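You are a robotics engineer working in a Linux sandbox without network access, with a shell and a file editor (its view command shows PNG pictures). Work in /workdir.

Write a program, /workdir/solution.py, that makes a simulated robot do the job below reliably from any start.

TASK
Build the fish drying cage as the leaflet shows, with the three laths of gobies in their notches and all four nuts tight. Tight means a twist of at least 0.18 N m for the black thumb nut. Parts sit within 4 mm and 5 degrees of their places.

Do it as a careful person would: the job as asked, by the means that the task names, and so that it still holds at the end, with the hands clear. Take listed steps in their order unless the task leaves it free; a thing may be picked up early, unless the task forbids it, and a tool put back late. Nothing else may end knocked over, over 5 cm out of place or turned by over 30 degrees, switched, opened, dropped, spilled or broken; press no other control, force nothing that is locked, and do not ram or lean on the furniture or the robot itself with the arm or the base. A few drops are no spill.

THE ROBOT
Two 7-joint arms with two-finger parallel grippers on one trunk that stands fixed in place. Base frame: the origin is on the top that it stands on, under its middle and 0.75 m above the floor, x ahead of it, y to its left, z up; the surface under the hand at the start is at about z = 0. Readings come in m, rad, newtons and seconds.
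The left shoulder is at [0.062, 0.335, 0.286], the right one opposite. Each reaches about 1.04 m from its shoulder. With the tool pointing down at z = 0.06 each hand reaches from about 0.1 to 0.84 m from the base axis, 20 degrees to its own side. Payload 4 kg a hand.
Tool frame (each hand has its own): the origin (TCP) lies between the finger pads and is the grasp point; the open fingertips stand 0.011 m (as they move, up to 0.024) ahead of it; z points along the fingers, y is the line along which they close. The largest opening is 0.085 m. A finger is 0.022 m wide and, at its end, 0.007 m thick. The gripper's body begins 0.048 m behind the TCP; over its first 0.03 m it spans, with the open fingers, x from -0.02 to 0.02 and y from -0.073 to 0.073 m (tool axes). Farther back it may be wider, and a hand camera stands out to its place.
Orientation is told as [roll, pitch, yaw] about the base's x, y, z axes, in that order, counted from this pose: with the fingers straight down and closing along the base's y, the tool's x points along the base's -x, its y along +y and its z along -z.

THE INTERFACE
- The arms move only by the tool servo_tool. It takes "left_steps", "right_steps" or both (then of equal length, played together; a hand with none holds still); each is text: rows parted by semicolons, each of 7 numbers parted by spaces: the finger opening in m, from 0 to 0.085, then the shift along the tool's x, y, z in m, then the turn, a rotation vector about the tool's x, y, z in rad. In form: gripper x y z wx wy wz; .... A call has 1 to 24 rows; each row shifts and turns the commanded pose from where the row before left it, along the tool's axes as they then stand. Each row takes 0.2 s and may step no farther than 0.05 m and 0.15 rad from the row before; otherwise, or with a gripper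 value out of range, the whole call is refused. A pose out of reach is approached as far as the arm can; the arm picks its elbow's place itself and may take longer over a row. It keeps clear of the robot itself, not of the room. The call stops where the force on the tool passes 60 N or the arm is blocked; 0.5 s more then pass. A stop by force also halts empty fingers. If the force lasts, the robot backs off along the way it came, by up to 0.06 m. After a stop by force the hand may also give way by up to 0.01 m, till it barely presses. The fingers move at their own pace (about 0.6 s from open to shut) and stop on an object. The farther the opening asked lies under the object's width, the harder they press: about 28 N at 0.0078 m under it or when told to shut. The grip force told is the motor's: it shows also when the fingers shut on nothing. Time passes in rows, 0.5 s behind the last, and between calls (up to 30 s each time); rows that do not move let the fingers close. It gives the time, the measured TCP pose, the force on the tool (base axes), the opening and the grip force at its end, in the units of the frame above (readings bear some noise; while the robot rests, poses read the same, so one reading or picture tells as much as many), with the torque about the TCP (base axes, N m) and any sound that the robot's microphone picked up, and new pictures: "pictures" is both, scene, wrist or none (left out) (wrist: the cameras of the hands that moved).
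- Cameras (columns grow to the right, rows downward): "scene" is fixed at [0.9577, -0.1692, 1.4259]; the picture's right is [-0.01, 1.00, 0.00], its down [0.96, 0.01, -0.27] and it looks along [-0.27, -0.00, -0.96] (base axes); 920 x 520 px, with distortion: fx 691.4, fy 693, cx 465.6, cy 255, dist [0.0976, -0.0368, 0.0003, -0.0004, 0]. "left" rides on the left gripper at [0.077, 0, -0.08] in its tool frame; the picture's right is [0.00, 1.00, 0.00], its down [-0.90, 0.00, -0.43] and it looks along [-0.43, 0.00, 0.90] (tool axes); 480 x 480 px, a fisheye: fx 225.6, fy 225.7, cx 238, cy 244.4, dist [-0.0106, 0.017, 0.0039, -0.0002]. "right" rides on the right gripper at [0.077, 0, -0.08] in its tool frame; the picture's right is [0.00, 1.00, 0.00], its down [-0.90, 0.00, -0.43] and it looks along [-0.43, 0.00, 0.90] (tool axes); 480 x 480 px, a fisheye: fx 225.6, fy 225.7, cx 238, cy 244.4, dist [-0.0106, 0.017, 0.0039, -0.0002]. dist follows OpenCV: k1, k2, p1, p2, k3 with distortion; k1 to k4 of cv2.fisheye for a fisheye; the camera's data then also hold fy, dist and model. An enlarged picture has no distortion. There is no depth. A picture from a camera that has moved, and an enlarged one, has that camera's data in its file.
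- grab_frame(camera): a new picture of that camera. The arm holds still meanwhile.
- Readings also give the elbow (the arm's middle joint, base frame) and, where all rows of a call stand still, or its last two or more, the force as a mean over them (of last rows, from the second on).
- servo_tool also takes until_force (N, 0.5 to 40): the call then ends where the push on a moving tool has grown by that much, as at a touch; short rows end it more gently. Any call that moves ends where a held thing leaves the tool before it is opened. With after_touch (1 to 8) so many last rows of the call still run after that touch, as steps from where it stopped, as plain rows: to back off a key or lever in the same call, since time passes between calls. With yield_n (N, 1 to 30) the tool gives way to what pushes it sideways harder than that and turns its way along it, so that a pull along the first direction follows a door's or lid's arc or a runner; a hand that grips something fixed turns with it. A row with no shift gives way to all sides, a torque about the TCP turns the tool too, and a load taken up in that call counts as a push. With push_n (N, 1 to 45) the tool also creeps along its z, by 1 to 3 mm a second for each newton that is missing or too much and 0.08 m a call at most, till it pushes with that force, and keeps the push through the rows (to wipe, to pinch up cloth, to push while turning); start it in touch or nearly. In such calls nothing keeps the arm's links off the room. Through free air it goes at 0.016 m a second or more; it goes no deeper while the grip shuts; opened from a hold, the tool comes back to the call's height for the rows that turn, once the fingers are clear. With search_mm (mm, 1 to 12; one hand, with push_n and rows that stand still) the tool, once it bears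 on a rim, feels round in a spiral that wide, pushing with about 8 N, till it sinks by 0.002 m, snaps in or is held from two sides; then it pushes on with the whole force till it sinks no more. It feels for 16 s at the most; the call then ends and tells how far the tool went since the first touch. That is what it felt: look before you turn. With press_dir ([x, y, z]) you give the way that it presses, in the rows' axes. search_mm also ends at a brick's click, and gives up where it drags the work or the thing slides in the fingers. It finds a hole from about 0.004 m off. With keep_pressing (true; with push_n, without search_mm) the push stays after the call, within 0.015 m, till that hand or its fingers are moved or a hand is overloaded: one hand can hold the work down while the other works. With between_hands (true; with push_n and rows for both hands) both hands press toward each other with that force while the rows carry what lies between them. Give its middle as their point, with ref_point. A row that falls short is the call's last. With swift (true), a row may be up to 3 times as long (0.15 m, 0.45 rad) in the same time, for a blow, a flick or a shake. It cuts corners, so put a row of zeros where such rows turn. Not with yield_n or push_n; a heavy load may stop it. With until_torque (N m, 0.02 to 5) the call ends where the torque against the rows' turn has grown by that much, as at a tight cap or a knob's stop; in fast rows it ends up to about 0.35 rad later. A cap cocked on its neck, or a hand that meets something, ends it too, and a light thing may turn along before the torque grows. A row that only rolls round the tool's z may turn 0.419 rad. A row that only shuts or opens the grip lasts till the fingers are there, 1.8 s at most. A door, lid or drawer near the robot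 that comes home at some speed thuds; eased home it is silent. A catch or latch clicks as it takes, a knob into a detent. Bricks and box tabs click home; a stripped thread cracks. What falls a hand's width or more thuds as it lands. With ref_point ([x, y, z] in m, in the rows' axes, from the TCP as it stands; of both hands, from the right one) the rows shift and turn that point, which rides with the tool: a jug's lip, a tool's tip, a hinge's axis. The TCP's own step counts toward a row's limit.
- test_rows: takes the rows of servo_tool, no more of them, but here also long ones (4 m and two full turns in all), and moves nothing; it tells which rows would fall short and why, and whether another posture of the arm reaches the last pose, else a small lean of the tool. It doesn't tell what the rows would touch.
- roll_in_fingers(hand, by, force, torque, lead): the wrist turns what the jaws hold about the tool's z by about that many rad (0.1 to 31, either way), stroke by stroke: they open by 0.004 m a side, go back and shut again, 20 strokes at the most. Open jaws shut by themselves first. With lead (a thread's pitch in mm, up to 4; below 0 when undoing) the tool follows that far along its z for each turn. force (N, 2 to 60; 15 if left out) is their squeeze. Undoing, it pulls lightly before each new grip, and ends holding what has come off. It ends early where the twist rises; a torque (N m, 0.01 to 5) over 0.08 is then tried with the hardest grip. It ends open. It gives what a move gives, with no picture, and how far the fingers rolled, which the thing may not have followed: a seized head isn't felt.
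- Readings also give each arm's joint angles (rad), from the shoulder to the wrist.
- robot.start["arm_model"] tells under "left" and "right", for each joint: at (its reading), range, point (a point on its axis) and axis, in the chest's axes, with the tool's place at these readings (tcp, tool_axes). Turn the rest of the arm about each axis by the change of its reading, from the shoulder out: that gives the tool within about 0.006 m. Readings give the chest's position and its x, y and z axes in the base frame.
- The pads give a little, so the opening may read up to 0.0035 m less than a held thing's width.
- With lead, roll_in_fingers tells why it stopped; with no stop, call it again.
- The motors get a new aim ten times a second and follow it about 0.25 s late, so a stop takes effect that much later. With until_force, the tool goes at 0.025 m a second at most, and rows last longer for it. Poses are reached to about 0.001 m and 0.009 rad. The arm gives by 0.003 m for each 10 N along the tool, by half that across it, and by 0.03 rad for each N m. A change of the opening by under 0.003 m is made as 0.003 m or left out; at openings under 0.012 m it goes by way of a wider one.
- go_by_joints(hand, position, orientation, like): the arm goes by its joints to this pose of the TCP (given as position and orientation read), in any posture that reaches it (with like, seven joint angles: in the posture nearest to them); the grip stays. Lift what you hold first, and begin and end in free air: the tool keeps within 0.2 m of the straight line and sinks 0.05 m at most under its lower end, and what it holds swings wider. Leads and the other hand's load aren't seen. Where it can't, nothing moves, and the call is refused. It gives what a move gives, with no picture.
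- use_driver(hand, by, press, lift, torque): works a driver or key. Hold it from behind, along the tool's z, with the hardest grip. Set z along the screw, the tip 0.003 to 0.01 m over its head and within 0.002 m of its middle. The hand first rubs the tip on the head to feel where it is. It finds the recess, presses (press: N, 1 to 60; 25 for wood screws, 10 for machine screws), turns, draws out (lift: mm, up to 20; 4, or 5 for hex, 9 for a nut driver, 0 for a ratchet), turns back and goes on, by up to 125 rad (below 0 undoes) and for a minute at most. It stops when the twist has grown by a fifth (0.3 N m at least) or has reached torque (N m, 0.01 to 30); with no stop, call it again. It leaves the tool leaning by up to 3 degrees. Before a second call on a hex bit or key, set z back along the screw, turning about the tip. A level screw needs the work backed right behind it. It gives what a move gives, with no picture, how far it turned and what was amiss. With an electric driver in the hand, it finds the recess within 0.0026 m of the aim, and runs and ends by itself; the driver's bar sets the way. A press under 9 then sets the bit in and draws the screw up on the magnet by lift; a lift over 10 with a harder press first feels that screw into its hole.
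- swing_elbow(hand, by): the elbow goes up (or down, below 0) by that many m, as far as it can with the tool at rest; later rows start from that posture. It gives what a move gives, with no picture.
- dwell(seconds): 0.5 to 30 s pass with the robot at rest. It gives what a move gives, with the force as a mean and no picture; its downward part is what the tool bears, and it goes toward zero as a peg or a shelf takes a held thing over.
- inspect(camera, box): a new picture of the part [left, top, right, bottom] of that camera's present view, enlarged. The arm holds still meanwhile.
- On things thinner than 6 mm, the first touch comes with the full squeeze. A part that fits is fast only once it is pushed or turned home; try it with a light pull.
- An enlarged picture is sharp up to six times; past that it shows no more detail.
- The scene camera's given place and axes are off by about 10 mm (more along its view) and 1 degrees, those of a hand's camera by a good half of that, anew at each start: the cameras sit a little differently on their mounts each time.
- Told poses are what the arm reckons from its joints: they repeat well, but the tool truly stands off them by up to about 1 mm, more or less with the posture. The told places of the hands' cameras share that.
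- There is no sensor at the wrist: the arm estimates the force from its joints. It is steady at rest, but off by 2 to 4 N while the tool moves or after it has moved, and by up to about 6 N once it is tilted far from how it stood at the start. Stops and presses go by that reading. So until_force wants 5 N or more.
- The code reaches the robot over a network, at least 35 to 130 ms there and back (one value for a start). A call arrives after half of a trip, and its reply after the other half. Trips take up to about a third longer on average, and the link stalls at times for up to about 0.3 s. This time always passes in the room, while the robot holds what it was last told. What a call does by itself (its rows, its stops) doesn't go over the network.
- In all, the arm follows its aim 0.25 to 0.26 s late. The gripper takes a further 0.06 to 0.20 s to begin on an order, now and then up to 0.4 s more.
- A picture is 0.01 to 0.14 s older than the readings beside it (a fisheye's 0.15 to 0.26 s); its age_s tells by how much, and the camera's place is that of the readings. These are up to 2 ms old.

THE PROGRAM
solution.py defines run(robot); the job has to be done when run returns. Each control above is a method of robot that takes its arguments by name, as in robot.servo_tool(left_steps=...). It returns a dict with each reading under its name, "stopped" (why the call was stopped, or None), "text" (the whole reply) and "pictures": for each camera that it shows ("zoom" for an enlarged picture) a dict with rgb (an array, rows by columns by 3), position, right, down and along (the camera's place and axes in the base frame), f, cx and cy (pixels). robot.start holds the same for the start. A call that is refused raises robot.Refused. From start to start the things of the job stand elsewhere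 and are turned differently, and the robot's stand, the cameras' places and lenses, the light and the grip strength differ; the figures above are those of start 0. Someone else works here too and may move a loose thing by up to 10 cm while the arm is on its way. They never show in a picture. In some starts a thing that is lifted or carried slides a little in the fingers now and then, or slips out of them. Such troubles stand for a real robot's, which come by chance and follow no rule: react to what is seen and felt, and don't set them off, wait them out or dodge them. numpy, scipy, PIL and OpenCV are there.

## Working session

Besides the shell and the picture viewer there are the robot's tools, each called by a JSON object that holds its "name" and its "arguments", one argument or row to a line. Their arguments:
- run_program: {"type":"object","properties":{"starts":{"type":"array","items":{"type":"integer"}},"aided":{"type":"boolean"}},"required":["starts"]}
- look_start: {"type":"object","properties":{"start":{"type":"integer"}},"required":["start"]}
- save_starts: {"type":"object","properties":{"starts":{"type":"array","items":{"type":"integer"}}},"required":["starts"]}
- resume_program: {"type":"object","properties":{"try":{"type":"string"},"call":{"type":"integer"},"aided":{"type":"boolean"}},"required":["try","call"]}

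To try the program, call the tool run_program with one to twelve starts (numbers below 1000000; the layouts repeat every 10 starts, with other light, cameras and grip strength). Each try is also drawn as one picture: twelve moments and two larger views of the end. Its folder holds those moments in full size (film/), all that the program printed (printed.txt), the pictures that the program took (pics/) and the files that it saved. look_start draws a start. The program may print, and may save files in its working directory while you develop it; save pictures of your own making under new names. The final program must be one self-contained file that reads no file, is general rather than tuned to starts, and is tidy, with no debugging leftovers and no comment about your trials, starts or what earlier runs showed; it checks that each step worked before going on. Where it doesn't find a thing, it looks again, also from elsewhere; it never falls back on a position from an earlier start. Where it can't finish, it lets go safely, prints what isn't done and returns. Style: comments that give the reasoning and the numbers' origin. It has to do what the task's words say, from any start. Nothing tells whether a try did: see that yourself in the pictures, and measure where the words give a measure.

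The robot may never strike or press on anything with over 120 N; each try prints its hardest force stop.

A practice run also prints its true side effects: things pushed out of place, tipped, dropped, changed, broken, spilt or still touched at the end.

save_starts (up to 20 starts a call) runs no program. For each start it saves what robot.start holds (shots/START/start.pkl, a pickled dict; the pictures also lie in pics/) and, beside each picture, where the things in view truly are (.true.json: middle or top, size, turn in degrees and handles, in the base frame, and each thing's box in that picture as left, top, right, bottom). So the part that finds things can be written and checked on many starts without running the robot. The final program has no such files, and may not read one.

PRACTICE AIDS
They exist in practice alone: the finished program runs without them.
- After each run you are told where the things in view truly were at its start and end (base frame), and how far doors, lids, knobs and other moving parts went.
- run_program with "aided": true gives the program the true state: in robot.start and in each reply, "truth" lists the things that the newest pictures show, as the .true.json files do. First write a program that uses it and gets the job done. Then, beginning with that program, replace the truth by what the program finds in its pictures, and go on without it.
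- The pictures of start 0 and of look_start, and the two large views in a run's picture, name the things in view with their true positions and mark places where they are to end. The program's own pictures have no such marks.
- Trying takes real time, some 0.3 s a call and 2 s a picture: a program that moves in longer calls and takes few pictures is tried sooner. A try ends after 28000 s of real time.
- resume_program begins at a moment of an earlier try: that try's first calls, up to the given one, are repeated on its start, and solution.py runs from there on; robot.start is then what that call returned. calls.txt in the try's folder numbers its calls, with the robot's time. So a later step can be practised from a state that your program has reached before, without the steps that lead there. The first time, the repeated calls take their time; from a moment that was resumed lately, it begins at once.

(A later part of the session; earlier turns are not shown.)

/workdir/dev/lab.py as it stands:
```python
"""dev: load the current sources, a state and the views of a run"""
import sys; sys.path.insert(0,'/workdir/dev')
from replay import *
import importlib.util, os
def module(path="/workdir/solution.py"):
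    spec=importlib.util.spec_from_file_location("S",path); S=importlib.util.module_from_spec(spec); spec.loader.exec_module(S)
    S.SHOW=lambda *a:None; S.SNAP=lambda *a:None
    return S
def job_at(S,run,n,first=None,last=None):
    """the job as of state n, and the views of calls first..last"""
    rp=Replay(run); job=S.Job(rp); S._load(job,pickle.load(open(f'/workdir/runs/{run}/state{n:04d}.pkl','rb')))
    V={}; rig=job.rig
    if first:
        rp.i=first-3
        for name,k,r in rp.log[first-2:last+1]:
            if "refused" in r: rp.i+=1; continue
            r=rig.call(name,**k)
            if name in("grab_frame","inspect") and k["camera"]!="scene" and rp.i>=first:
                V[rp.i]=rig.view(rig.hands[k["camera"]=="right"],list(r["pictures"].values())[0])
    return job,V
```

{"name": "run_program", "arguments": {
  "starts": [100,101,102,103,104,105,106,108,109,110,111,115],
  "aided": true
}}

```text
start 100: the program ran to its end; ended at 1267 s after 951 calls; force stops 0; side effects: none; picture: runs/023_start100/film.png
truly, at the start (base frame, m): grooved post middle [0.608, -0.28, 0.076], turned 90.0 degrees; grooved post middle [0.608, -0.21, 0.076], turned 180.0 degrees; grooved post middle [0.608, -0.14, 0.076], turned 90.0 degrees; grooved post middle [0.608, -0.07, 0.076], turned 180.0 degrees; long gauze panel middle [0.423, -0.465, 0.074], turned 90.0 degrees; long gauze panel middle [0.498, -0.465, 0.074], turned 90.0 degrees; short gauze panel middle [0.572, -0.445, 0.075], turned 90.0 degrees; short gauze panel middle [0.647, -0.445, 0.075], turned 90.0 degrees; lath of gobies middle [0.675, 0.11, 0.07], turned 180.0 degrees; lath of gobies middle [0.63, 0.11, 0.07], turned 180.0 degrees; lath of gobies middle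 [0.585, 0.11, 0.07], turned 180.0 degrees; cage roof middle [0.46, 0.11, 0.025], turned 90.0 degrees; black thumb nut middle [0.67, -0.28, 0.016], turned 90.0 degrees; black thumb nut middle [0.67, -0.21, 0.016], turned 90.0 degrees; black thumb nut middle [0.67, -0.14, 0.016], turned 90.0 degrees; black thumb nut middle [0.67, -0.07, 0.016], turned 90.0 degrees
truly, at the end (base frame, m): grooved post middle [0.537, -0.275, 0.096], turned 91.0 degrees; grooved post middle [0.537, -0.075, 0.096], turned -180.0 degrees; grooved post middle [0.408, -0.275, 0.096], turned 2.0 degrees; grooved post middle [0.408, -0.075, 0.096], turned -91.0 degrees; long gauze panel middle [0.407, -0.175, 0.095], turned -90.0 degrees; long gauze panel middle [0.537, -0.175, 0.095], turned -90.0 degrees; short gauze panel middle [0.473, -0.075, 0.095], turned 180.0 degrees; short gauze panel middle [0.473, -0.275, 0.095], turned 179.0 degrees; lath of gobies middle [0.472, -0.175, 0.107], turned -90.0 degrees; lath of gobies middle [0.472, -0.229, 0.107], turned 90.0 degrees; lath of gobies middle [0.471, -0.12, 0.107], turned -90.0 degrees; cage roof middle [0.473, -0.175, 0.18], turned 90.0 degrees; black thumb nut middle [0.538, -0.275, 0.186], turned 91.0 degrees; black thumb nut middle [0.67, -0.21, 0.016], turned 90.0 degrees; black thumb nut middle [0.67, -0.14, 0.016], turned 90.0 degrees; black thumb nut middle [0.67, -0.07, 0.016], turned 90.0 degrees
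Setback: forced drop of the short panel
Setback: forced drop of the lath
Setback: forced drop of the nut
Not done: a nut is missing; a nut is missing; a nut is missing; a nut is not known to be tight
real s 2120 cpu 240 {'servo_tool': 1016, 'go_by_joints': 9, 'grab_frame': 296, 'inspect': 227, 'dwell': 3, 'swing_elbow': 2} calls 952

start 101: the program ran to its end; ended at 1965 s after 1360 calls; force stops 0; side effects: cage nut1 on the floor; hseam nut was pushed out of place; picture: runs/023_start101/film.png
truly, at the start (base frame, m): grooved post middle [0.608, -0.08, 0.076], turned 90.0 degrees; grooved post middle [0.608, -0.01, 0.076], turned 180.0 degrees; grooved post middle [0.608, 0.06, 0.076], turned 90.0 degrees; grooved post middle [0.608, 0.13, 0.076], turned 180.0 degrees; long gauze panel middle [0.424, -0.265, 0.074], turned 90.0 degrees; long gauze panel middle [0.499, -0.265, 0.074], turned 90.0 degrees; short gauze panel middle [0.572, -0.245, 0.075], turned 90.0 degrees; short gauze panel middle [0.647, -0.245, 0.075], turned 90.0 degrees; lath of gobies middle [0.675, 0.31, 0.07], turned 180.0 degrees; lath of gobies middle [0.63, 0.31, 0.07], turned 180.0 degrees; lath of gobies middle [0.585, 0.31, 0.07], turned 180.0 degrees; cage roof middle [0.46, 0.31, 0.025], turned 90.0 degrees; black thumb nut middle [0.67, -0.08, 0.016], turned 90.0 degrees; black thumb nut middle [0.67, -0.01, 0.016], turned 90.0 degrees; black thumb nut middle [0.67, 0.06, 0.016], turned 90.0 degrees; black thumb nut middle [0.67, 0.13, 0.016], turned 90.0 degrees
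truly, at the end (base frame, m): grooved post middle [0.402, 0.12, 0.096], turned 0.0 degrees; grooved post middle [0.534, -0.079, 0.096], turned 91.0 degrees; grooved post middle [0.403, -0.08, 0.096], turned 1.0 degrees; grooved post middle [0.532, 0.12, 0.096], turned 178.0 degrees; long gauze panel middle [0.402, 0.02, 0.095], turned 90.0 degrees; long gauze panel middle [0.532, 0.021, 0.095], turned 90.0 degrees; short gauze panel middle [0.468, 0.121, 0.095], turned 0.0 degrees; short gauze panel middle [0.468, -0.08, 0.095], turned 0.0 degrees; lath of gobies middle [0.467, 0.021, 0.107], turned -90.0 degrees; lath of gobies middle [0.467, -0.035, 0.107], turned -89.0 degrees; cage roof middle [0.468, 0.02, 0.18], turned 90.0 degrees; black thumb nut middle [0.92, -1.563, -0.736], turned 86.0 degrees; black thumb nut middle [0.534, -0.08, 0.186], turned 91.0 degrees; black thumb nut middle [0.404, -0.08, 0.186], turned 90.0 degrees; black thumb nut middle [0.403, 0.12, 0.186], turned 46.0 degrees; scrap tray middle [0.565, -0.645, 0.014], turned 90.0 degrees
Setback: forced drop of the post
Setback: forced drop of the long panel
Setback: forced drop of the nut
Setback: a nut is not to be seen
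Setback: a nut is not to be seen
REFUSED go_by_joints it found no way there; nothing moved
Not done: a nut is not known to be tight; a nut is not known to be tight; a nut is not known to be tight; a nut is not known to be tight
real s 2911 cpu 372 {'servo_tool': 1424, 'go_by_joints': 58, 'grab_frame': 388, 'inspect': 293, 'dwell': 6, 'swing_elbow': 9} calls 1361

start 102: the program ran to its end; ended at 1661 s after 1049 calls; force stops 0; side effects: none; picture: runs/023_start102/film.png
truly, at the start (base frame, m): grooved post middle [0.608, -0.08, 0.076], turned 90.0 degrees; grooved post middle [0.608, -0.01, 0.076], turned 180.0 degrees; grooved post middle [0.608, 0.06, 0.076], turned 90.0 degrees; grooved post middle [0.608, 0.13, 0.076], turned 180.0 degrees; long gauze panel middle [0.424, -0.265, 0.074], turned 90.0 degrees; long gauze panel middle [0.499, -0.265, 0.074], turned 90.0 degrees; short gauze panel middle [0.572, -0.245, 0.075], turned 90.0 degrees; short gauze panel middle [0.647, -0.245, 0.075], turned 90.0 degrees; lath of gobies middle [0.675, 0.31, 0.07], turned 180.0 degrees; lath of gobies middle [0.63, 0.31, 0.07], turned 180.0 degrees; lath of gobies middle [0.585, 0.31, 0.07], turned 180.0 degrees; cage roof middle [0.46, 0.31, 0.025], turned 90.0 degrees; black thumb nut middle [0.67, -0.08, 0.016], turned 90.0 degrees; black thumb nut middle [0.67, -0.01, 0.016], turned 90.0 degrees; black thumb nut middle [0.67, 0.06, 0.016], turned 90.0 degrees; black thumb nut middle [0.67, 0.13, 0.016], turned 90.0 degrees
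truly, at the end (base frame, m): grooved post middle [0.538, -0.076, 0.096], turned 90.0 degrees; grooved post middle [0.41, 0.126, 0.096], turned -90.0 degrees; grooved post middle [0.409, -0.074, 0.096], turned -6.0 degrees; grooved post middle [0.539, 0.124, 0.096], turned 174.0 degrees; long gauze panel middle [0.538, 0.025, 0.095], turned 90.0 degrees; long gauze panel middle [0.411, 0.027, 0.095], turned -90.0 degrees; short gauze panel middle [0.475, 0.126, 0.095], turned 0.0 degrees; short gauze panel middle [0.474, -0.075, 0.095], turned 0.0 degrees; lath of gobies middle [0.675, 0.31, 0.07], turned 180.0 degrees; lath of gobies middle [0.626, 0.309, 0.07], turned 177.0 degrees; lath of gobies middle [0.471, 0.081, 0.111], turned 90.0 degrees; cage roof middle [0.46, 0.31, 0.025], turned 90.0 degrees; black thumb nut middle [0.67, -0.08, 0.016], turned 90.0 degrees; black thumb nut middle [0.67, -0.01, 0.016], turned 90.0 degrees; black thumb nut middle [0.67, 0.06, 0.016], turned 90.0 degrees; black thumb nut middle [0.67, 0.13, 0.016], turned 90.0 degrees
Setback: forced drop of the long panel
REFUSED go_by_joints it found no way there; nothing moved
Setback: forced drop of the lath
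Setback: the fingers met something on the way to the lath
Setback: the fingers met something on the way to the lath
Setback: the fingers did not close on the lath
Setback: the fingers did not close on the lath
Setback: the lath does not sit
Setback: the lath does not sit
Setback: the base is not to be seen
Setback: the base is not to be seen
Setback: the base is not to be seen
Setback: the base is not to be seen
Setback: the base is not to be seen
Setback: the base is not to be seen
Not done: a lath is missing; a lath is missing; a lath is missing; a roof is missing; a nut is missing; a nut is missing; a nut is missing; a nut is missing
real s 2625 cpu 392 {'servo_tool': 1174, 'go_by_joints': 94, 'grab_frame': 306, 'inspect': 234, 'dwell': 4, 'swing_elbow': 2} calls 1050

start 103: the program ran to its end; ended at 1569 s after 855 calls; force stops 0; side effects: cage post3 on the floor; picture: runs/023_start103/film.png
truly, at the start (base frame, m): grooved post middle [0.608, -0.28, 0.076], turned 90.0 degrees; grooved post middle [0.608, -0.21, 0.076], turned 180.0 degrees; grooved post middle [0.608, -0.14, 0.076], turned 90.0 degrees; grooved post middle [0.608, -0.07, 0.076], turned 180.0 degrees; long gauze panel middle [0.423, -0.465, 0.074], turned 90.0 degrees; long gauze panel middle [0.498, -0.465, 0.074], turned 90.0 degrees; short gauze panel middle [0.572, -0.445, 0.075], turned 90.0 degrees; short gauze panel middle [0.647, -0.445, 0.075], turned 90.0 degrees; lath of gobies middle [0.675, 0.11, 0.07], turned 180.0 degrees; lath of gobies middle [0.63, 0.11, 0.07], turned 180.0 degrees; lath of gobies middle [0.585, 0.11, 0.07], turned 180.0 degrees; cage roof middle [0.46, 0.11, 0.025], turned 90.0 degrees; black thumb nut middle [0.67,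 -0.28, 0.016], turned 90.0 degrees; black thumb nut middle [0.67, -0.21, 0.016], turned 90.0 degrees; black thumb nut middle [0.67, -0.14, 0.016], turned 90.0 degrees; black thumb nut middle [0.67, -0.07, 0.016], turned 90.0 degrees
truly, at the end (base frame, m): grooved post middle [0.538, -0.275, 0.096], turned 90.0 degrees; grooved post middle [0.538, -0.076, 0.096], turned -180.0 degrees; grooved post middle [0.734, -0.188, -0.738], turned -26.0 degrees; grooved post middle [0.408, -0.075, 0.096], turned -90.0 degrees; long gauze panel middle [0.425, -0.465, 0.074], turned 90.0 degrees; long gauze panel middle [0.5, -0.465, 0.074], turned 90.0 degrees; short gauze panel middle [0.572, -0.445, 0.075], turned 90.0 degrees; short gauze panel middle [0.647, -0.445, 0.075], turned 90.0 degrees; lath of gobies middle [0.675, 0.11, 0.07], turned 180.0 degrees; lath of gobies middle [0.63, 0.11, 0.07], turned 180.0 degrees; lath of gobies middle [0.585, 0.11, 0.07], turned 180.0 degrees; cage roof middle [0.46, 0.11, 0.025], turned 90.0 degrees; black thumb nut middle [0.67, -0.28, 0.016], turned 90.0 degrees; black thumb nut middle [0.67, -0.21, 0.016], turned 90.0 degrees; black thumb nut middle [0.671, -0.14, 0.016], turned 90.0 degrees; black thumb nut middle [0.672, -0.069, 0.016], turned 98.0 degrees
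Setback: forced drop of the post
Setback: a post is not to be seen
Setback: a post is not to be seen
Setback: a post is not to be seen
Setback: a post is not to be seen
Setback: a post is not to be seen
Setback: a post is not to be seen
Setback: a post is not to be seen
Not done: a post is missing; a short panel is missing; a short panel is missing; a long panel is missing; a long panel is missing; a lath is missing; a lath is missing; a lath is missing; a roof is missing; a nut is missing; a nut is missing; a nut is missing; a nut is missing
real s 2337 cpu 415 {'servo_tool': 957, 'go_by_joints': 9, 'grab_frame': 269, 'inspect': 228, 'dwell': 2, 'swing_elbow': 6} calls 856

start 104: the program ran to its end; ended at 1189 s after 767 calls; force stops 0; side effects: none; picture: runs/023_start104/film.png
truly, at the start (base frame, m): grooved post middle [0.608, -0.28, 0.076], turned 90.0 degrees; grooved post middle [0.608, -0.21, 0.076], turned 180.0 degrees; grooved post middle [0.608, -0.14, 0.076], turned 90.0 degrees; grooved post middle [0.608, -0.07, 0.076], turned 180.0 degrees; long gauze panel middle [0.423, -0.465, 0.074], turned 90.0 degrees; long gauze panel middle [0.498, -0.465, 0.074], turned 90.0 degrees; short gauze panel middle [0.572, -0.445, 0.075], turned 90.0 degrees; short gauze panel middle [0.647, -0.445, 0.075], turned 90.0 degrees; lath of gobies middle [0.675, 0.11, 0.07], turned 180.0 degrees; lath of gobies middle [0.63, 0.11, 0.07], turned 180.0 degrees; lath of gobies middle [0.585, 0.11, 0.07], turned 180.0 degrees; cage roof middle [0.46, 0.11, 0.025], turned 90.0 degrees; black thumb nut middle [0.67, -0.28, 0.016], turned 90.0 degrees; black thumb nut middle [0.67, -0.21, 0.016], turned 90.0 degrees; black thumb nut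 middle [0.67, -0.14, 0.016], turned 90.0 degrees; black thumb nut middle [0.67, -0.07, 0.016], turned 90.0 degrees
truly, at the end (base frame, m): grooved post middle [0.538, -0.276, 0.096], turned 90.0 degrees; grooved post middle [0.538, -0.075, 0.096], turned 180.0 degrees; grooved post middle [0.408, -0.275, 0.096], turned 0.0 degrees; grooved post middle [0.408, -0.075, 0.096], turned -90.0 degrees; long gauze panel middle [0.428, -0.465, 0.074], turned 90.0 degrees; long gauze panel middle [0.503, -0.465, 0.074], turned 90.0 degrees; short gauze panel middle [0.472, -0.275, 0.095], turned 180.0 degrees; short gauze panel middle [0.62, -0.186, 0.023], turned 169.0 degrees; lath of gobies middle [0.675, 0.11, 0.07], turned 180.0 degrees; lath of gobies middle [0.63, 0.11, 0.07], turned 180.0 degrees; lath of gobies middle [0.585, 0.11, 0.07], turned 180.0 degrees; cage roof middle [0.46, 0.11, 0.025], turned 90.0 degrees; black thumb nut middle [0.67, -0.28, 0.016], turned 90.0 degrees; black thumb nut middle [0.688, -0.213, 0.016], turned 95.0 degrees; black thumb nut middle [0.709, -0.141, 0.011], turned 79.0 degrees; black thumb nut middle [0.67, -0.07, 0.016], turned 90.0 degrees
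Setback: forced drop of the short panel
Setback: the fingers did not close on the short panel
Setback: the fingers did not close on the short panel
Setback: the fingers did not close on the short panel
Setback: the fingers did not close on the short panel
Setback: the fingers did not close on the short panel
Setback: the fingers did not close on the short panel
Not done: a short panel is missing; a long panel is missing; a long panel is missing; a lath is missing; a lath is missing; a lath is missing; a roof is missing; a nut is missing; a nut is missing; a nut is missing; a nut is missing
real s 2039 cpu 305 {'servo_tool': 886, 'go_by_joints': 9, 'grab_frame': 244, 'inspect': 214, 'dwell': 2, 'swing_elbow': 3} calls 768

start 105: the program ran to its end; ended at 709 s after 426 calls; force stops 0; side effects: none; picture: runs/023_start105/film.png
truly, at the start (base frame, m): grooved post middle [0.608, -0.28, 0.076], turned 90.0 degrees; grooved post middle [0.608, -0.21, 0.076], turned 180.0 degrees; grooved post middle [0.608, -0.14, 0.076], turned 90.0 degrees; grooved post middle [0.608, -0.07, 0.076], turned 180.0 degrees; long gauze panel middle [0.424, -0.465, 0.074], turned 90.0 degrees; long gauze panel middle [0.499, -0.465, 0.074], turned 90.0 degrees; short gauze panel middle [0.572, -0.445, 0.075], turned 90.0 degrees; short gauze panel middle [0.647, -0.445, 0.075], turned 90.0 degrees; lath of gobies middle [0.675, 0.11, 0.07], turned 180.0 degrees; lath of gobies middle [0.63, 0.11, 0.07], turned 180.0 degrees; lath of gobies middle [0.585, 0.11, 0.07], turned 180.0 degrees; cage roof middle [0.46, 0.11, 0.025], turned 90.0 degrees; black thumb nut middle [0.67, -0.28, 0.016], turned 90.0 degrees; black thumb nut middle [0.67, -0.21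, 0.016], turned 90.0 degrees; black thumb nut middle [0.67, -0.14, 0.016], turned 90.0 degrees; black thumb nut middle [0.67, -0.07, 0.016], turned 90.0 degrees
truly, at the end (base frame, m): grooved post middle [0.538, -0.276, 0.096], turned 90.0 degrees; grooved post middle [0.577, -0.029, 0.02], turned 96.0 degrees; grooved post middle [0.408, -0.275, 0.096], turned 0.0 degrees; grooved post middle [0.538, -0.076, 0.096], turned -180.0 degrees; long gauze panel middle [0.427, -0.465, 0.074], turned 90.0 degrees; long gauze panel middle [0.502, -0.465, 0.074], turned 90.0 degrees; short gauze panel middle [0.572, -0.445, 0.075], turned 90.0 degrees; short gauze panel middle [0.647, -0.445, 0.075], turned 90.0 degrees; lath of gobies middle [0.675, 0.11, 0.07], turned 180.0 degrees; lath of gobies middle [0.63, 0.11, 0.07], turned 180.0 degrees; lath of gobies middle [0.585, 0.11, 0.07], turned 180.0 degrees; cage roof middle [0.46, 0.11, 0.025], turned 90.0 degrees; black thumb nut middle [0.67, -0.28, 0.016], turned 90.0 degrees; black thumb nut middle [0.67, -0.21, 0.016], turned 90.0 degrees; black thumb nut middle [0.67, -0.14, 0.016], turned 90.0 degrees; black thumb nut middle [0.67, -0.07, 0.016], turned 90.0 degrees
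Setback: forced drop of the post
Setback: no hand can bring a post to its place
Setback: a pose is out of reach
Setback: a pose is out of reach
Setback: a pose is out of reach
Setback: no hand can bring a post to its place
Setback: a pose is out of reach
Setback: a pose is out of reach
Not done: a post is missing; a short panel is missing; a short panel is missing; a long panel is missing; a long panel is missing; a lath is missing; a lath is missing; a lath is missing; a roof is missing; a nut is missing; a nut is missing; a nut is missing; a nut is missing
real s 1207 cpu 151 {'servo_tool': 542, 'go_by_joints': 11, 'grab_frame': 156, 'inspect': 120, 'dwell': 2, 'swing_elbow': 1} calls 427

start 106: the program ran to its end; ended at 1258 s after 813 calls; force stops 0; side effects: none; picture: runs/023_start106/film.png
truly, at the start (base frame, m): grooved post middle [0.608, -0.08, 0.076], turned 90.0 degrees; grooved post middle [0.608, -0.01, 0.076], turned 180.0 degrees; grooved post middle [0.608, 0.06, 0.076], turned 90.0 degrees; grooved post middle [0.608, 0.13, 0.076], turned 180.0 degrees; long gauze panel middle [0.424, -0.265, 0.074], turned 90.0 degrees; long gauze panel middle [0.499, -0.265, 0.074], turned 90.0 degrees; short gauze panel middle [0.572, -0.245, 0.075], turned 90.0 degrees; short gauze panel middle [0.647, -0.245, 0.075], turned 90.0 degrees; lath of gobies middle [0.675, 0.31, 0.07], turned 180.0 degrees; lath of gobies middle [0.63, 0.31, 0.07], turned 180.0 degrees; lath of gobies middle [0.585, 0.31, 0.07], turned 180.0 degrees; cage roof middle [0.46, 0.31, 0.025], turned 90.0 degrees; black thumb nut middle [0.67, -0.08, 0.016], turned 90.0 degrees; black thumb nut middle [0.67, -0.01, 0.016], turned 90.0 degrees; black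 thumb nut middle [0.67, 0.06, 0.016], turned 90.0 degrees; black thumb nut middle [0.67, 0.13, 0.016], turned 90.0 degrees
truly, at the end (base frame, m): grooved post middle [0.539, -0.075, 0.096], turned 90.0 degrees; grooved post middle [0.408, 0.125, 0.096], turned -88.0 degrees; grooved post middle [0.408, -0.075, 0.096], turned -2.0 degrees; grooved post middle [0.537, 0.125, 0.096], turned -180.0 degrees; long gauze panel middle [0.408, 0.025, 0.095], turned 90.0 degrees; long gauze panel middle [0.578, -0.255, 0.04], turned 88.0 degrees; short gauze panel middle [0.472, 0.125, 0.095], turned 0.0 degrees; short gauze panel middle [0.473, -0.076, 0.095], turned 0.0 degrees; lath of gobies middle [0.675, 0.31, 0.07], turned -180.0 degrees; lath of gobies middle [0.63, 0.31, 0.07], turned -180.0 degrees; lath of gobies middle [0.585, 0.31, 0.07], turned -180.0 degrees; cage roof middle [0.46, 0.31, 0.025], turned 90.0 degrees; black thumb nut middle [0.67, -0.08, 0.016], turned 90.0 degrees; black thumb nut middle [0.67, -0.01, 0.016], turned 90.0 degrees; black thumb nut middle [0.67, 0.06, 0.016], turned 90.0 degrees; black thumb nut middle [0.67, 0.13, 0.016], turned 90.0 degrees
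Setback: forced drop of the long panel
Setback: the fingers did not close on the long panel
Setback: the fingers did not close on the long panel
Setback: the fingers did not close on the long panel
Setback: the fingers did not close on the long panel
Setback: the fingers did not close on the long panel
Setback: the fingers did not close on the long panel
Not done: a long panel is missing; a lath is missing; a lath is missing; a lath is missing; a roof is missing; a nut is missing; a nut is missing; a nut is missing; a nut is missing
real s 2102 cpu 286 {'servo_tool': 900, 'go_by_joints': 10, 'grab_frame': 252, 'inspect': 205, 'dwell': 1, 'swing_elbow': 11} calls 814

start 108: the program ran to its end; ended at 1065 s after 705 calls; force stops 0; side effects: none; picture: runs/023_start108/film.png
truly, at the start (base frame, m): grooved post middle [0.608, -0.28, 0.076], turned 90.0 degrees; grooved post middle [0.608, -0.21, 0.076], turned 180.0 degrees; grooved post middle [0.608, -0.14, 0.076], turned 90.0 degrees; grooved post middle [0.608, -0.07, 0.076], turned 180.0 degrees; long gauze panel middle [0.423, -0.465, 0.074], turned 90.0 degrees; long gauze panel middle [0.498, -0.465, 0.074], turned 90.0 degrees; short gauze panel middle [0.572, -0.445, 0.075], turned 90.0 degrees; short gauze panel middle [0.647, -0.445, 0.075], turned 90.0 degrees; lath of gobies middle [0.675, 0.11, 0.07], turned 180.0 degrees; lath of gobies middle [0.63, 0.11, 0.07], turned 180.0 degrees; lath of gobies middle [0.585, 0.11, 0.07], turned 180.0 degrees; cage roof middle [0.46, 0.11, 0.025], turned 90.0 degrees; black thumb nut middle [0.67, -0.28, 0.016], turned 90.0 degrees; black thumb nut middle [0.67, -0.21, 0.016], turned 90.0 degrees; black thumb nut middle [0.67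, -0.14, 0.016], turned 90.0 degrees; black thumb nut middle [0.67, -0.07, 0.016], turned 90.0 degrees
truly, at the end (base frame, m): grooved post middle [0.539, -0.274, 0.096], turned 90.0 degrees; grooved post middle [0.538, -0.075, 0.096], turned 180.0 degrees; grooved post middle [0.409, -0.274, 0.096], turned 0.0 degrees; grooved post middle [0.409, -0.075, 0.096], turned -90.0 degrees; long gauze panel middle [0.428, -0.465, 0.074], turned 90.0 degrees; long gauze panel middle [0.503, -0.465, 0.074], turned 90.0 degrees; short gauze panel middle [0.574, -0.156, 0.031], turned -179.0 degrees; short gauze panel middle [0.647, -0.445, 0.075], turned 90.0 degrees; lath of gobies middle [0.675, 0.11, 0.07], turned 180.0 degrees; lath of gobies middle [0.63, 0.11, 0.07], turned 180.0 degrees; lath of gobies middle [0.585, 0.11, 0.07], turned 180.0 degrees; cage roof middle [0.46, 0.11, 0.025], turned 90.0 degrees; black thumb nut middle [0.67, -0.28, 0.016], turned 90.0 degrees; black thumb nut middle [0.67, -0.21, 0.016], turned 90.0 degrees; black thumb nut middle [0.67, -0.14, 0.016], turned 90.0 degrees; black thumb nut middle [0.67, -0.07, 0.016], turned 90.0 degrees
Setback: forced drop of the short panel
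Setback: the fingers did not close on the short panel
Setback: the fingers did not close on the short panel
Setback: the fingers did not close on the short panel
Setback: the fingers did not close on the short panel
Setback: the fingers did not close on the short panel
Setback: the fingers did not close on the short panel
Not done: a short panel is missing; a short panel is missing; a long panel is missing; a long panel is missing; a lath is missing; a lath is missing; a lath is missing; a roof is missing; a nut is missing; a nut is missing; a nut is missing; a nut is missing
real s 1733 cpu 252 {'servo_tool': 747, 'go_by_joints': 8, 'grab_frame': 232, 'inspect': 179, 'dwell': 2, 'swing_elbow': 5} calls 706

start 109: the program ran to its end; ended at 999 s after 559 calls; force stops 0; side effects: none; picture: runs/023_start109/film.png
truly, at the start (base frame, m): grooved post middle [0.608, -0.28, 0.076], turned 90.0 degrees; grooved post middle [0.608, -0.21, 0.076], turned 180.0 degrees; grooved post middle [0.608, -0.14, 0.076], turned 90.0 degrees; grooved post middle [0.608, -0.07, 0.076], turned 180.0 degrees; long gauze panel middle [0.424, -0.465, 0.074], turned 90.0 degrees; long gauze panel middle [0.499, -0.465, 0.074], turned 90.0 degrees; short gauze panel middle [0.572, -0.445, 0.075], turned 90.0 degrees; short gauze panel middle [0.647, -0.445, 0.075], turned 90.0 degrees; lath of gobies middle [0.675, 0.11, 0.07], turned 180.0 degrees; lath of gobies middle [0.63, 0.11, 0.07], turned 180.0 degrees; lath of gobies middle [0.585, 0.11, 0.07], turned 180.0 degrees; cage roof middle [0.46, 0.11, 0.025], turned 90.0 degrees; black thumb nut middle [0.67, -0.28, 0.016], turned 90.0 degrees; black thumb nut middle [0.67, -0.21, 0.016], turned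 90.0 degrees; black thumb nut middle [0.67, -0.14, 0.016], turned 90.0 degrees; black thumb nut middle [0.67, -0.07, 0.016], turned 90.0 degrees
truly, at the end (base frame, m): grooved post middle [0.537, -0.275, 0.096], turned 90.0 degrees; grooved post middle [0.409, -0.075, 0.096], turned -90.0 degrees; grooved post middle [0.505, -0.351, 0.02], turned 62.0 degrees; grooved post middle [0.539, -0.075, 0.096], turned -180.0 degrees; long gauze panel middle [0.425, -0.465, 0.074], turned 90.0 degrees; long gauze panel middle [0.5, -0.473, 0.074], turned 90.0 degrees; short gauze panel middle [0.57, -0.445, 0.075], turned 90.0 degrees; short gauze panel middle [0.647, -0.445, 0.075], turned 90.0 degrees; lath of gobies middle [0.675, 0.11, 0.07], turned 180.0 degrees; lath of gobies middle [0.63, 0.11, 0.07], turned 180.0 degrees; lath of gobies middle [0.585, 0.11, 0.07], turned 180.0 degrees; cage roof middle [0.46, 0.11, 0.025], turned 90.0 degrees; black thumb nut middle [0.67, -0.28, 0.016], turned 90.0 degrees; black thumb nut middle [0.67, -0.21, 0.016], turned 90.0 degrees; black thumb nut middle [0.67, -0.14, 0.016], turned 90.0 degrees; black thumb nut middle [0.67, -0.07, 0.016], turned 90.0 degrees
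Setback: forced drop of the post
Setback: no hand can bring a post to its place
Setback: no hand can bring a post to its place
Setback: no hand can bring a post to its place
Setback: no hand can bring a post to its place
Setback: no hand can bring a post to its place
Setback: no hand can bring a post to its place
Setback: no hand can bring a post to its place
Not done: a post is missing; a short panel is missing; a short panel is missing; a long panel is missing; a long panel is missing; a lath is missing; a lath is missing; a lath is missing; a roof is missing; a nut is missing; a nut is missing; a nut is missing; a nut is missing
real s 1671 cpu 271 {'servo_tool': 674, 'go_by_joints': 10, 'grab_frame': 194, 'inspect': 159, 'dwell': 3, 'swing_elbow': 13} calls 560

start 110: the program ran to its end; ended at 1490 s after 940 calls; force stops 0; side effects: none; picture: runs/023_start110/film.png
truly, at the start (base frame, m): grooved post middle [0.608, -0.28, 0.076], turned 90.0 degrees; grooved post middle [0.608, -0.21, 0.076], turned 180.0 degrees; grooved post middle [0.608, -0.14, 0.076], turned 90.0 degrees; grooved post middle [0.608, -0.07, 0.076], turned 180.0 degrees; long gauze panel middle [0.423, -0.465, 0.074], turned 90.0 degrees; long gauze panel middle [0.498, -0.465, 0.074], turned 90.0 degrees; short gauze panel middle [0.572, -0.445, 0.075], turned 90.0 degrees; short gauze panel middle [0.647, -0.445, 0.075], turned 90.0 degrees; lath of gobies middle [0.675, 0.11, 0.07], turned 180.0 degrees; lath of gobies middle [0.63, 0.11, 0.07], turned 180.0 degrees; lath of gobies middle [0.585, 0.11, 0.07], turned 180.0 degrees; cage roof middle [0.46, 0.11, 0.025], turned 90.0 degrees; black thumb nut middle [0.67, -0.28, 0.016], turned 90.0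 degrees; black thumb nut middle [0.67, -0.21, 0.016], turned 90.0 degrees; black thumb nut middle [0.67, -0.14, 0.016], turned 90.0 degrees; black thumb nut middle [0.67, -0.07, 0.016], turned 90.0 degrees
truly, at the end (base frame, m): grooved post middle [0.537, -0.275, 0.096], turned 95.0 degrees; grooved post middle [0.537, -0.075, 0.096], turned 179.0 degrees; grooved post middle [0.408, -0.274, 0.096], turned -2.0 degrees; grooved post middle [0.407, -0.075, 0.096], turned -90.0 degrees; long gauze panel middle [0.536, -0.174, 0.095], turned -90.0 degrees; long gauze panel middle [0.407, -0.175, 0.095], turned -90.0 degrees; short gauze panel middle [0.473, -0.275, 0.095], turned -180.0 degrees; short gauze panel middle [0.473, -0.075, 0.095], turned 180.0 degrees; lath of gobies middle [0.588, -0.209, 0.033], turned 177.0 degrees; lath of gobies middle [0.472, -0.229, 0.107], turned 90.0 degrees; lath of gobies middle [0.472, -0.12, 0.107], turned -90.0 degrees; cage roof middle [0.46, 0.11, 0.025], turned 90.0 degrees; black thumb nut middle [0.67, -0.28, 0.016], turned 90.0 degrees; black thumb nut middle [0.67, -0.21, 0.016], turned 90.0 degrees; black thumb nut middle [0.67, -0.14, 0.016], turned 90.0 degrees; black thumb nut middle [0.67, -0.07, 0.016], turned 90.0 degrees
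Setback: forced drop of the long panel
REFUSED go_by_joints it found no way there; nothing moved
Setback: forced drop of the lath
Setback: no hand can bring a lath to its place
Setback: no hand can bring a lath to its place
Setback: no hand can bring a lath to its place
Setback: no hand can bring a lath to its place
Setback: no hand can bring a lath to its place
Setback: no hand can bring a lath to its place
Not done: a lath is missing; a roof is missing; a nut is missing; a nut is missing; a nut is missing; a nut is missing
real s 2454 cpu 343 {'servo_tool': 1072, 'go_by_joints': 56, 'grab_frame': 309, 'inspect': 242, 'dwell': 4, 'swing_elbow': 5} calls 941

start 111: the program ran to its end; ended at 1599 s after 867 calls; force stops 0; side effects: cage post1 on the floor; picture: runs/023_start111/film.png
truly, at the start (base frame, m): grooved post middle [0.608, -0.08, 0.076], turned 90.0 degrees; grooved post middle [0.608, -0.01, 0.076], turned 180.0 degrees; grooved post middle [0.608, 0.06, 0.076], turned 90.0 degrees; grooved post middle [0.608, 0.13, 0.076], turned 180.0 degrees; long gauze panel middle [0.424, -0.265, 0.074], turned 90.0 degrees; long gauze panel middle [0.499, -0.265, 0.074], turned 90.0 degrees; short gauze panel middle [0.572, -0.245, 0.075], turned 90.0 degrees; short gauze panel middle [0.647, -0.245, 0.075], turned 90.0 degrees; lath of gobies middle [0.675, 0.31, 0.07], turned 180.0 degrees; lath of gobies middle [0.63, 0.31, 0.07], turned 180.0 degrees; lath of gobies middle [0.585, 0.31, 0.07], turned 180.0 degrees; cage roof middle [0.46, 0.31, 0.025], turned 90.0 degrees; black thumb nut middle [0.67, -0.08, 0.016], turned 90.0 degrees; black thumb nut middle [0.67, -0.01, 0.016], turned 90.0 degrees; black thumb nut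 middle [0.67, 0.06, 0.016], turned 90.0 degrees; black thumb nut middle [0.67, 0.13, 0.016], turned 90.0 degrees
truly, at the end (base frame, m): grooved post middle [0.986, 0.763, -0.738], turned -146.0 degrees; grooved post middle [0.538, -0.075, 0.096], turned 90.0 degrees; grooved post middle [0.409, -0.076, 0.096], turned 0.0 degrees; grooved post middle [0.539, 0.125, 0.096], turned -180.0 degrees; long gauze panel middle [0.425, -0.265, 0.074], turned 90.0 degrees; long gauze panel middle [0.5, -0.265, 0.074], turned 90.0 degrees; short gauze panel middle [0.572, -0.245, 0.075], turned 90.0 degrees; short gauze panel middle [0.647, -0.245, 0.075], turned 90.0 degrees; lath of gobies middle [0.675, 0.31, 0.07], turned 180.0 degrees; lath of gobies middle [0.63, 0.31, 0.07], turned 180.0 degrees; lath of gobies middle [0.585, 0.31, 0.07], turned 180.0 degrees; cage roof middle [0.46, 0.31, 0.025], turned 90.0 degrees; black thumb nut middle [0.673, -0.078, 0.016], turned 100.0 degrees; black thumb nut middle [0.67, -0.01, 0.016], turned 90.0 degrees; black thumb nut middle [0.67, 0.06, 0.016], turned 90.0 degrees; black thumb nut middle [0.67, 0.13, 0.016], turned 90.0 degrees
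Setback: forced drop of the post
Setback: a post is not to be seen
Setback: a post is not to be seen
Setback: a post is not to be seen
Setback: a post is not to be seen
Setback: a post is not to be seen
Setback: a post is not to be seen
Setback: a post is not to be seen
Not done: a post is missing; a short panel is missing; a short panel is missing; a long panel is missing; a long panel is missing; a lath is missing; a lath is missing; a lath is missing; a roof is missing; a nut is missing; a nut is missing; a nut is missing; a nut is missing
real s 2455 cpu 424 {'servo_tool': 1028, 'go_by_joints': 11, 'grab_frame': 269, 'inspect': 213, 'dwell': 2, 'swing_elbow': 22} calls 868

start 115: the program ran to its end; ended at 1478 s after 1072 calls; force stops 0; side effects: none; picture: runs/023_start115/film.png
truly, at the start (base frame, m): grooved post middle [0.608, -0.28, 0.076], turned 90.0 degrees; grooved post middle [0.608, -0.21, 0.076], turned 180.0 degrees; grooved post middle [0.608, -0.14, 0.076], turned 90.0 degrees; grooved post middle [0.608, -0.07, 0.076], turned 180.0 degrees; long gauze panel middle [0.424, -0.465, 0.074], turned 90.0 degrees; long gauze panel middle [0.499, -0.465, 0.074], turned 90.0 degrees; short gauze panel middle [0.572, -0.445, 0.075], turned 90.0 degrees; short gauze panel middle [0.647, -0.445, 0.075], turned 90.0 degrees; lath of gobies middle [0.675, 0.11, 0.07], turned 180.0 degrees; lath of gobies middle [0.63, 0.11, 0.07], turned 180.0 degrees; lath of gobies middle [0.585, 0.11, 0.07], turned 180.0 degrees; cage roof middle [0.46, 0.11, 0.025], turned 90.0 degrees; black thumb nut middle [0.67, -0.28, 0.016], turned 90.0 degrees; black thumb nut middle [0.67, -0.21, 0.016], turned 90.0 degrees; black thumb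 nut middle [0.67, -0.14, 0.016], turned 90.0 degrees; black thumb nut middle [0.67, -0.07, 0.016], turned 90.0 degrees
truly, at the end (base frame, m): grooved post middle [0.537, -0.274, 0.096], turned 90.0 degrees; grooved post middle [0.537, -0.075, 0.096], turned -180.0 degrees; grooved post middle [0.408, -0.275, 0.096], turned 0.0 degrees; grooved post middle [0.407, -0.075, 0.096], turned -90.0 degrees; long gauze panel middle [0.408, -0.175, 0.095], turned -90.0 degrees; long gauze panel middle [0.537, -0.175, 0.095], turned -90.0 degrees; short gauze panel middle [0.472, -0.075, 0.095], turned -180.0 degrees; short gauze panel middle [0.473, -0.274, 0.095], turned 0.0 degrees; lath of gobies middle [0.471, -0.175, 0.107], turned -89.0 degrees; lath of gobies middle [0.471, -0.119, 0.107], turned -90.0 degrees; lath of gobies middle [0.472, -0.229, 0.107], turned -90.0 degrees; cage roof middle [0.473, -0.174, 0.18], turned 90.0 degrees; black thumb nut middle [0.67, -0.28, 0.016], turned 90.0 degrees; black thumb nut middle [0.67, -0.21, 0.016], turned 90.0 degrees; black thumb nut middle [0.67, -0.14, 0.016], turned 90.0 degrees; black thumb nut middle [0.67, -0.07, 0.016], turned 90.0 degrees
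Setback: forced drop of the post
Setback: forced drop of the short panel
REFUSED go_by_joints it found no way there; nothing moved
REFUSED go_by_joints it found no way there; nothing moved
REFUSED go_by_joints it found no way there; nothing moved
Setback: forced drop of the lath
Not done: a nut is missing; a nut is missing; a nut is missing; a nut is missing
real s 2332 cpu 252 {'servo_tool': 1084, 'go_by_joints': 97, 'grab_frame': 314, 'inspect': 265, 'dwell': 5, 'swing_elbow': 5} calls 1073
```

```bash
cd /workdir; show(){ sed -n "/DROP.*$2/,\$p" runs/023_start$1/notes.txt | grep -v "refit\|miss \|there\|base 0\|cands\|fits\|roll\|== state\|elbow" | cut -c1-230 | head -$3; }; show 104 short 34; echo; show 106 long 22; echo; show 108 short 22
```

```text
DROP #300 short panel row 12 at [ 512.3 -159.4  212.2]
SETBACK #300 forced drop of the short panel
#317 guess short panel 0.94 [ 523.2 -105.    39. ]
#333 close short panel 0.91 (array([ 552.6, -164.4,   34.4]), 94)
plan [('right', array([  -0. ,   24.7,    8. ,   -0. ,  127.3, -127.3]), 16.0), ('left', array([ -0.,   0., 125.,   0., 180.,   0.]), 6.0)]
#361 pick short panel right share 0.97 moved [ 0.2 -0.4 -0.6  2.2 -1.1 -1.3] [ 581.9 -224.5   29.2]
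   call 365 servo_tool STOP stopped in row 10 (right hand): touch | t: 454.3
   felt [-0.2  0.5  3.   4.9 -1.4 -4.6] [-0.4  0.1  2.1]
   opening 0.0 32.8 [-1.4  1.5  7.4]
SETBACK #370 the fingers did not close on the short panel
#388 guess short panel 0.94 [ 588.1 -229.1   29.1]
#404 close short panel 0.92 (array([ 549. , -175.6,   35.2]), 85)
plan [('right', array([  -0. ,   24.7,    8. ,   -0. ,  127.3, -127.3]), 16.0), ('left', array([ -0.,   0., 125.,   0., 180.,   0.]), 6.0)]
#430 pick short panel right share 0.98 moved [ 0.3  0.1 -0.7  3.9 -0.7 -1. ] [ 588.2 -229.8   29.5]
   call 434 servo_tool STOP stopped in row 9 (right hand): touch | t: 570.8
   felt [-0.1  0.8  3.3 -0.1  0.5  6.7] [0.8 0.4 3. ]
   opening 0.0 32.6 [0.7 1.7 5. ]
SETBACK #439 the fingers did not close on the short panel
#457 guess short panel 0.93 [ 550.6 -114.3   36.9]
#473 close short panel 0.91 (array([ 572. , -176.9,   31.5]), 95)
plan [('right', array([  -0. ,   24.7,    8. ,   -0. ,  127.3, -127.3]), 16.0), ('left', array([ -0.,   0., 125.,   0., 180.,   0.]), 6.0)]
#499 pick short panel right share 0.94 moved [ 0.3  0.2 -0.6  0.6 -1.7 -0.1] [ 593.4 -240.3   25.7]
   call 503 servo_tool STOP stopped in row 9 (right hand): touch | t: 688.5
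   felt [ 0.2  0.4  2.7 -5.4 -0.5 -3.8] [-0.6 -0.3  3.3]
   opening 0.0 32.8 [1.2 1.2 4.7]
SETBACK #508 the fingers did not close on the short panel
   review nut 0.72 -> 0.79
#525 guess short panel 0.93 [ 580.6 -121.9   29.1]
#541 close short panel 0.92 (array([ 588.1, -187.9,   27.4]), 91)
plan [('right', array([  -0. ,   24.7,    8. ,   -0. ,  127.3, -127.3]), 16.0), ('left', array([ -0.,   0., 125.,   0., 180.,   0.]), 6.0)]
#570 pick short panel right share 0.94 moved [ 0.3  1.5 -0.7  5.4 -0.2  2.5] [ 595.7 -254.7   26.5]
   call 574 servo_tool STOP stopped in row 9 (right hand): touch | t: 814.4
   felt [0.3 0.3 3.  1.2 3.1 1.5] [0.7 0.  2.9]
   opening 0.0 32.8 [1.4 1.7 3.8]

DROP #377 long panel row 6 at [ 510.7 -161.2  211. ]
SETBACK #377 forced drop of the long panel
#395 guess long panel 0.92 [ 508.5 -230.5   39.5]
#413 close long panel 0.92 (array([ 575. , -231.1,   40.8]), 89)
plan [('right', array([ 85. , -24.7,  66. , -69.3, -69.3, -69.3]), 16.0), ('left', array([   0.,   -0.,  123., -180.,    0.,    0.]), 6.0)]
#439 pick long panel right share 0.94 moved [-0.8  0.7 -1.2 -0.3  0.8  3.1] [ 507.4 -230.1   39.1]
   call 443 servo_tool STOP stopped in row 10 (right hand): touch | t: 575.7
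   felt [ 0.9 -0.   3.3  0.6 -6.  -8.3] [-0.8 -1.7  1. ]
   opening 0.0 19.0 [-0.9 -1.4  1.2]
SETBACK #448 the fingers did not close on the long panel
#465 guess long panel 0.93 [ 509.8 -244.4   37.5]
#481 close long panel 0.91 (array([ 576.4, -244.9,   40. ]), 88)
plan [('right', array([ 85. , -24.7,  66. , -69.3, -69.3, -69.3]), 16.0), ('left', array([   0.,   -0.,  123., -180.,    0.,    0.]), 6.0)]
#509 pick long panel right share 0.94 moved [-0.5  0.4 -1.1 -0.7  0.7  0.8] [ 508.8 -244.3   37.6]
   felt [-0.3 -0.2  7.5 -3.1 -0.   3. ] [ 1.3 -0.9  1.5]
   opening 0.0 19.6 [ 0.8 -1.2  1. ]
SETBACK #518 the fingers did not close on the long panel
#535 guess long panel 0.92 [ 509.7 -244.9   37.4]
#553 close long panel 0.92 (array([ 576.3, -245.3,   40.1]), 88)
plan [('right', array([ 85. , -24.7,  40. , -69.3, -69.3, -69.3]), 16.0), ('left', array([   0.,   -0.,  123., -180.,    0.,    0.]), 6.0)]
#581 pick long panel right share 0.95 moved [-0.7  0.3 -1.2  1.   2.  -2.3] [ 508.7 -244.5   37.8]
   felt [ 0.4 -0.3  8.9 -1.1 -0.3 -3.2] [ 2.  -0.5  2.5]

DROP #279 short panel row 11 at [ 505.4 -192.9  210. ]
SETBACK #279 forced drop of the short panel
#296 guess short panel 0.93 [550.3 -89.8  34.6]
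#312 close short panel 0.93 (array([ 550.9, -156.3,   34.5]), 91)
plan [('right', array([-50. ,  24.7,  40. ,  69.3, -69.3,  69.3]), 16.0), ('left', array([ -0.,   0., 125.,   0., 180.,   0.]), 6.0)]
#340 pick short panel right share 0.93 moved [-0.1 -0.2 -0.6 -4.4  0.3 -3.2] [ 551.8 -223.4   33.6]
   call 346 servo_tool STOP stopped in row 9 (right hand): touch | t: 427.8
   felt [ -0.6   0.2   3.3   1.4   6.8 -10.3] [-0.5 -0.5  0. ]
   opening 0.0 34.9 [0.7 0.6 4.7]
SETBACK #351 the fingers did not close on the short panel
#369 guess short panel 0.95 [ 550.1 -222.8   33.8]
#385 close short panel 0.94 (array([ 549.6, -156.3,   34.5]), 89)
plan [('right', array([ 50. , -24.7,  66. , -69.3, -69.3, -69.3]), 16.0), ('left', array([   0.,   -0.,  125., -180.,    0.,    0.]), 6.0)]
#411 pick short panel right share 0.91 moved [ 0.  -0.1 -0.3  2.7 -0.5 -0. ] [ 550.3 -223.    33.9]
   call 415 servo_tool STOP stopped in row 10 (right hand): touch | t: 545.2
   felt [ 0.2  0.4  3.8  1.4 -6.6  4.4] [-0.5 -0.6  1.7]
   opening 0.0 36.0 [ 1.5 -1.3 -0.7]
SETBACK #420 the fingers did not close on the short panel
#438 guess short panel 0.94 [ 547.8 -223.    32.5]
#454 close short panel 0.94 (array([ 548.1, -156.5,   33.1]), 90)
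plan [('right', array([-50. , -24.7,  66. , -69.3,  69.3,  69.3]), 16.0), ('left', array([   0.,   -0.,  125., -180.,    0.,    0.]), 6.0)]
#481 pick short panel right share 0.98 moved [-0.5 -0.2  0.8 -3.7 -0.7 -5.1] [ 547.4 -222.2   33. ]
```

```bash
cd /workdir/dev; cat after.py; cat outs.py
```

```text
"""usage: after.py run:call,run:call,...  the zoom pictures of the next look round"""
from lab import *
ims=[]; per=int(sys.argv[2]) if sys.argv[2:] else 2
for a in sys.argv[1].split(','):
    run,i=a.split(':'); run=run if '_' in run else '019_start'+run; log=load_log(run); z=[(j,r) for j,(n,k,r) in enumerate(log) if j>int(i) and n=='inspect'][:5]
    for j,r in [z[0],z[2],z[4],z[1],z[3]][:per]:
        im=unpack(r)['pictures']['zoom']['rgb'][...,:3].copy(); cv2.putText(im,f"{run[-2:]} #{j}",(4,16),0,.6,(255,0,255),2); ims.append(im)
sheet(ims,'/tmp/a.png',4)
import sys; sys.path.insert(0,'/workdir/dev')
from replay import *
for run in sys.argv[1:]:
    log=load_log(run)
    for i,(n,k,r) in enumerate(log):
        if 'left the tool' in (r.get('stopped') or ''):
            h='left' if 'left hand' in r['stopped'] or 'left_steps' in k else 'right'
            p0=np.array([x[2] for x in log[:i] if h+'_position' in x[2]][-1][h+'_position'])*1e3; p=np.array(r[h+'_position'])*1e3
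            print(run,i,h,'from',p0.round(),'to',p.round(),r['stopped'][:18], 'rows',len(k[h+'_steps'].split(';')), [l for l in r['text'].split('\n') if 'sound' in l.lower() or 'heard' in l.lower()])
            shown=set()
            for j in range(i,min(i+25,len(log))):
                for x in log[j][2].get('truth') or []:
                    if any(w in x['name'] for w in('lath','long','roof','nut')) and abs(x.get('tilt',0))>3:
                        key=(x['name'],tuple(np.round(np.array(x['centre'])*200)))
                        if key not in shown: shown.add(key); print('    ',j,x['name'],(np.array(x['centre'])*1e3).round(),x.get('yaw'),x.get('tilt'))
```

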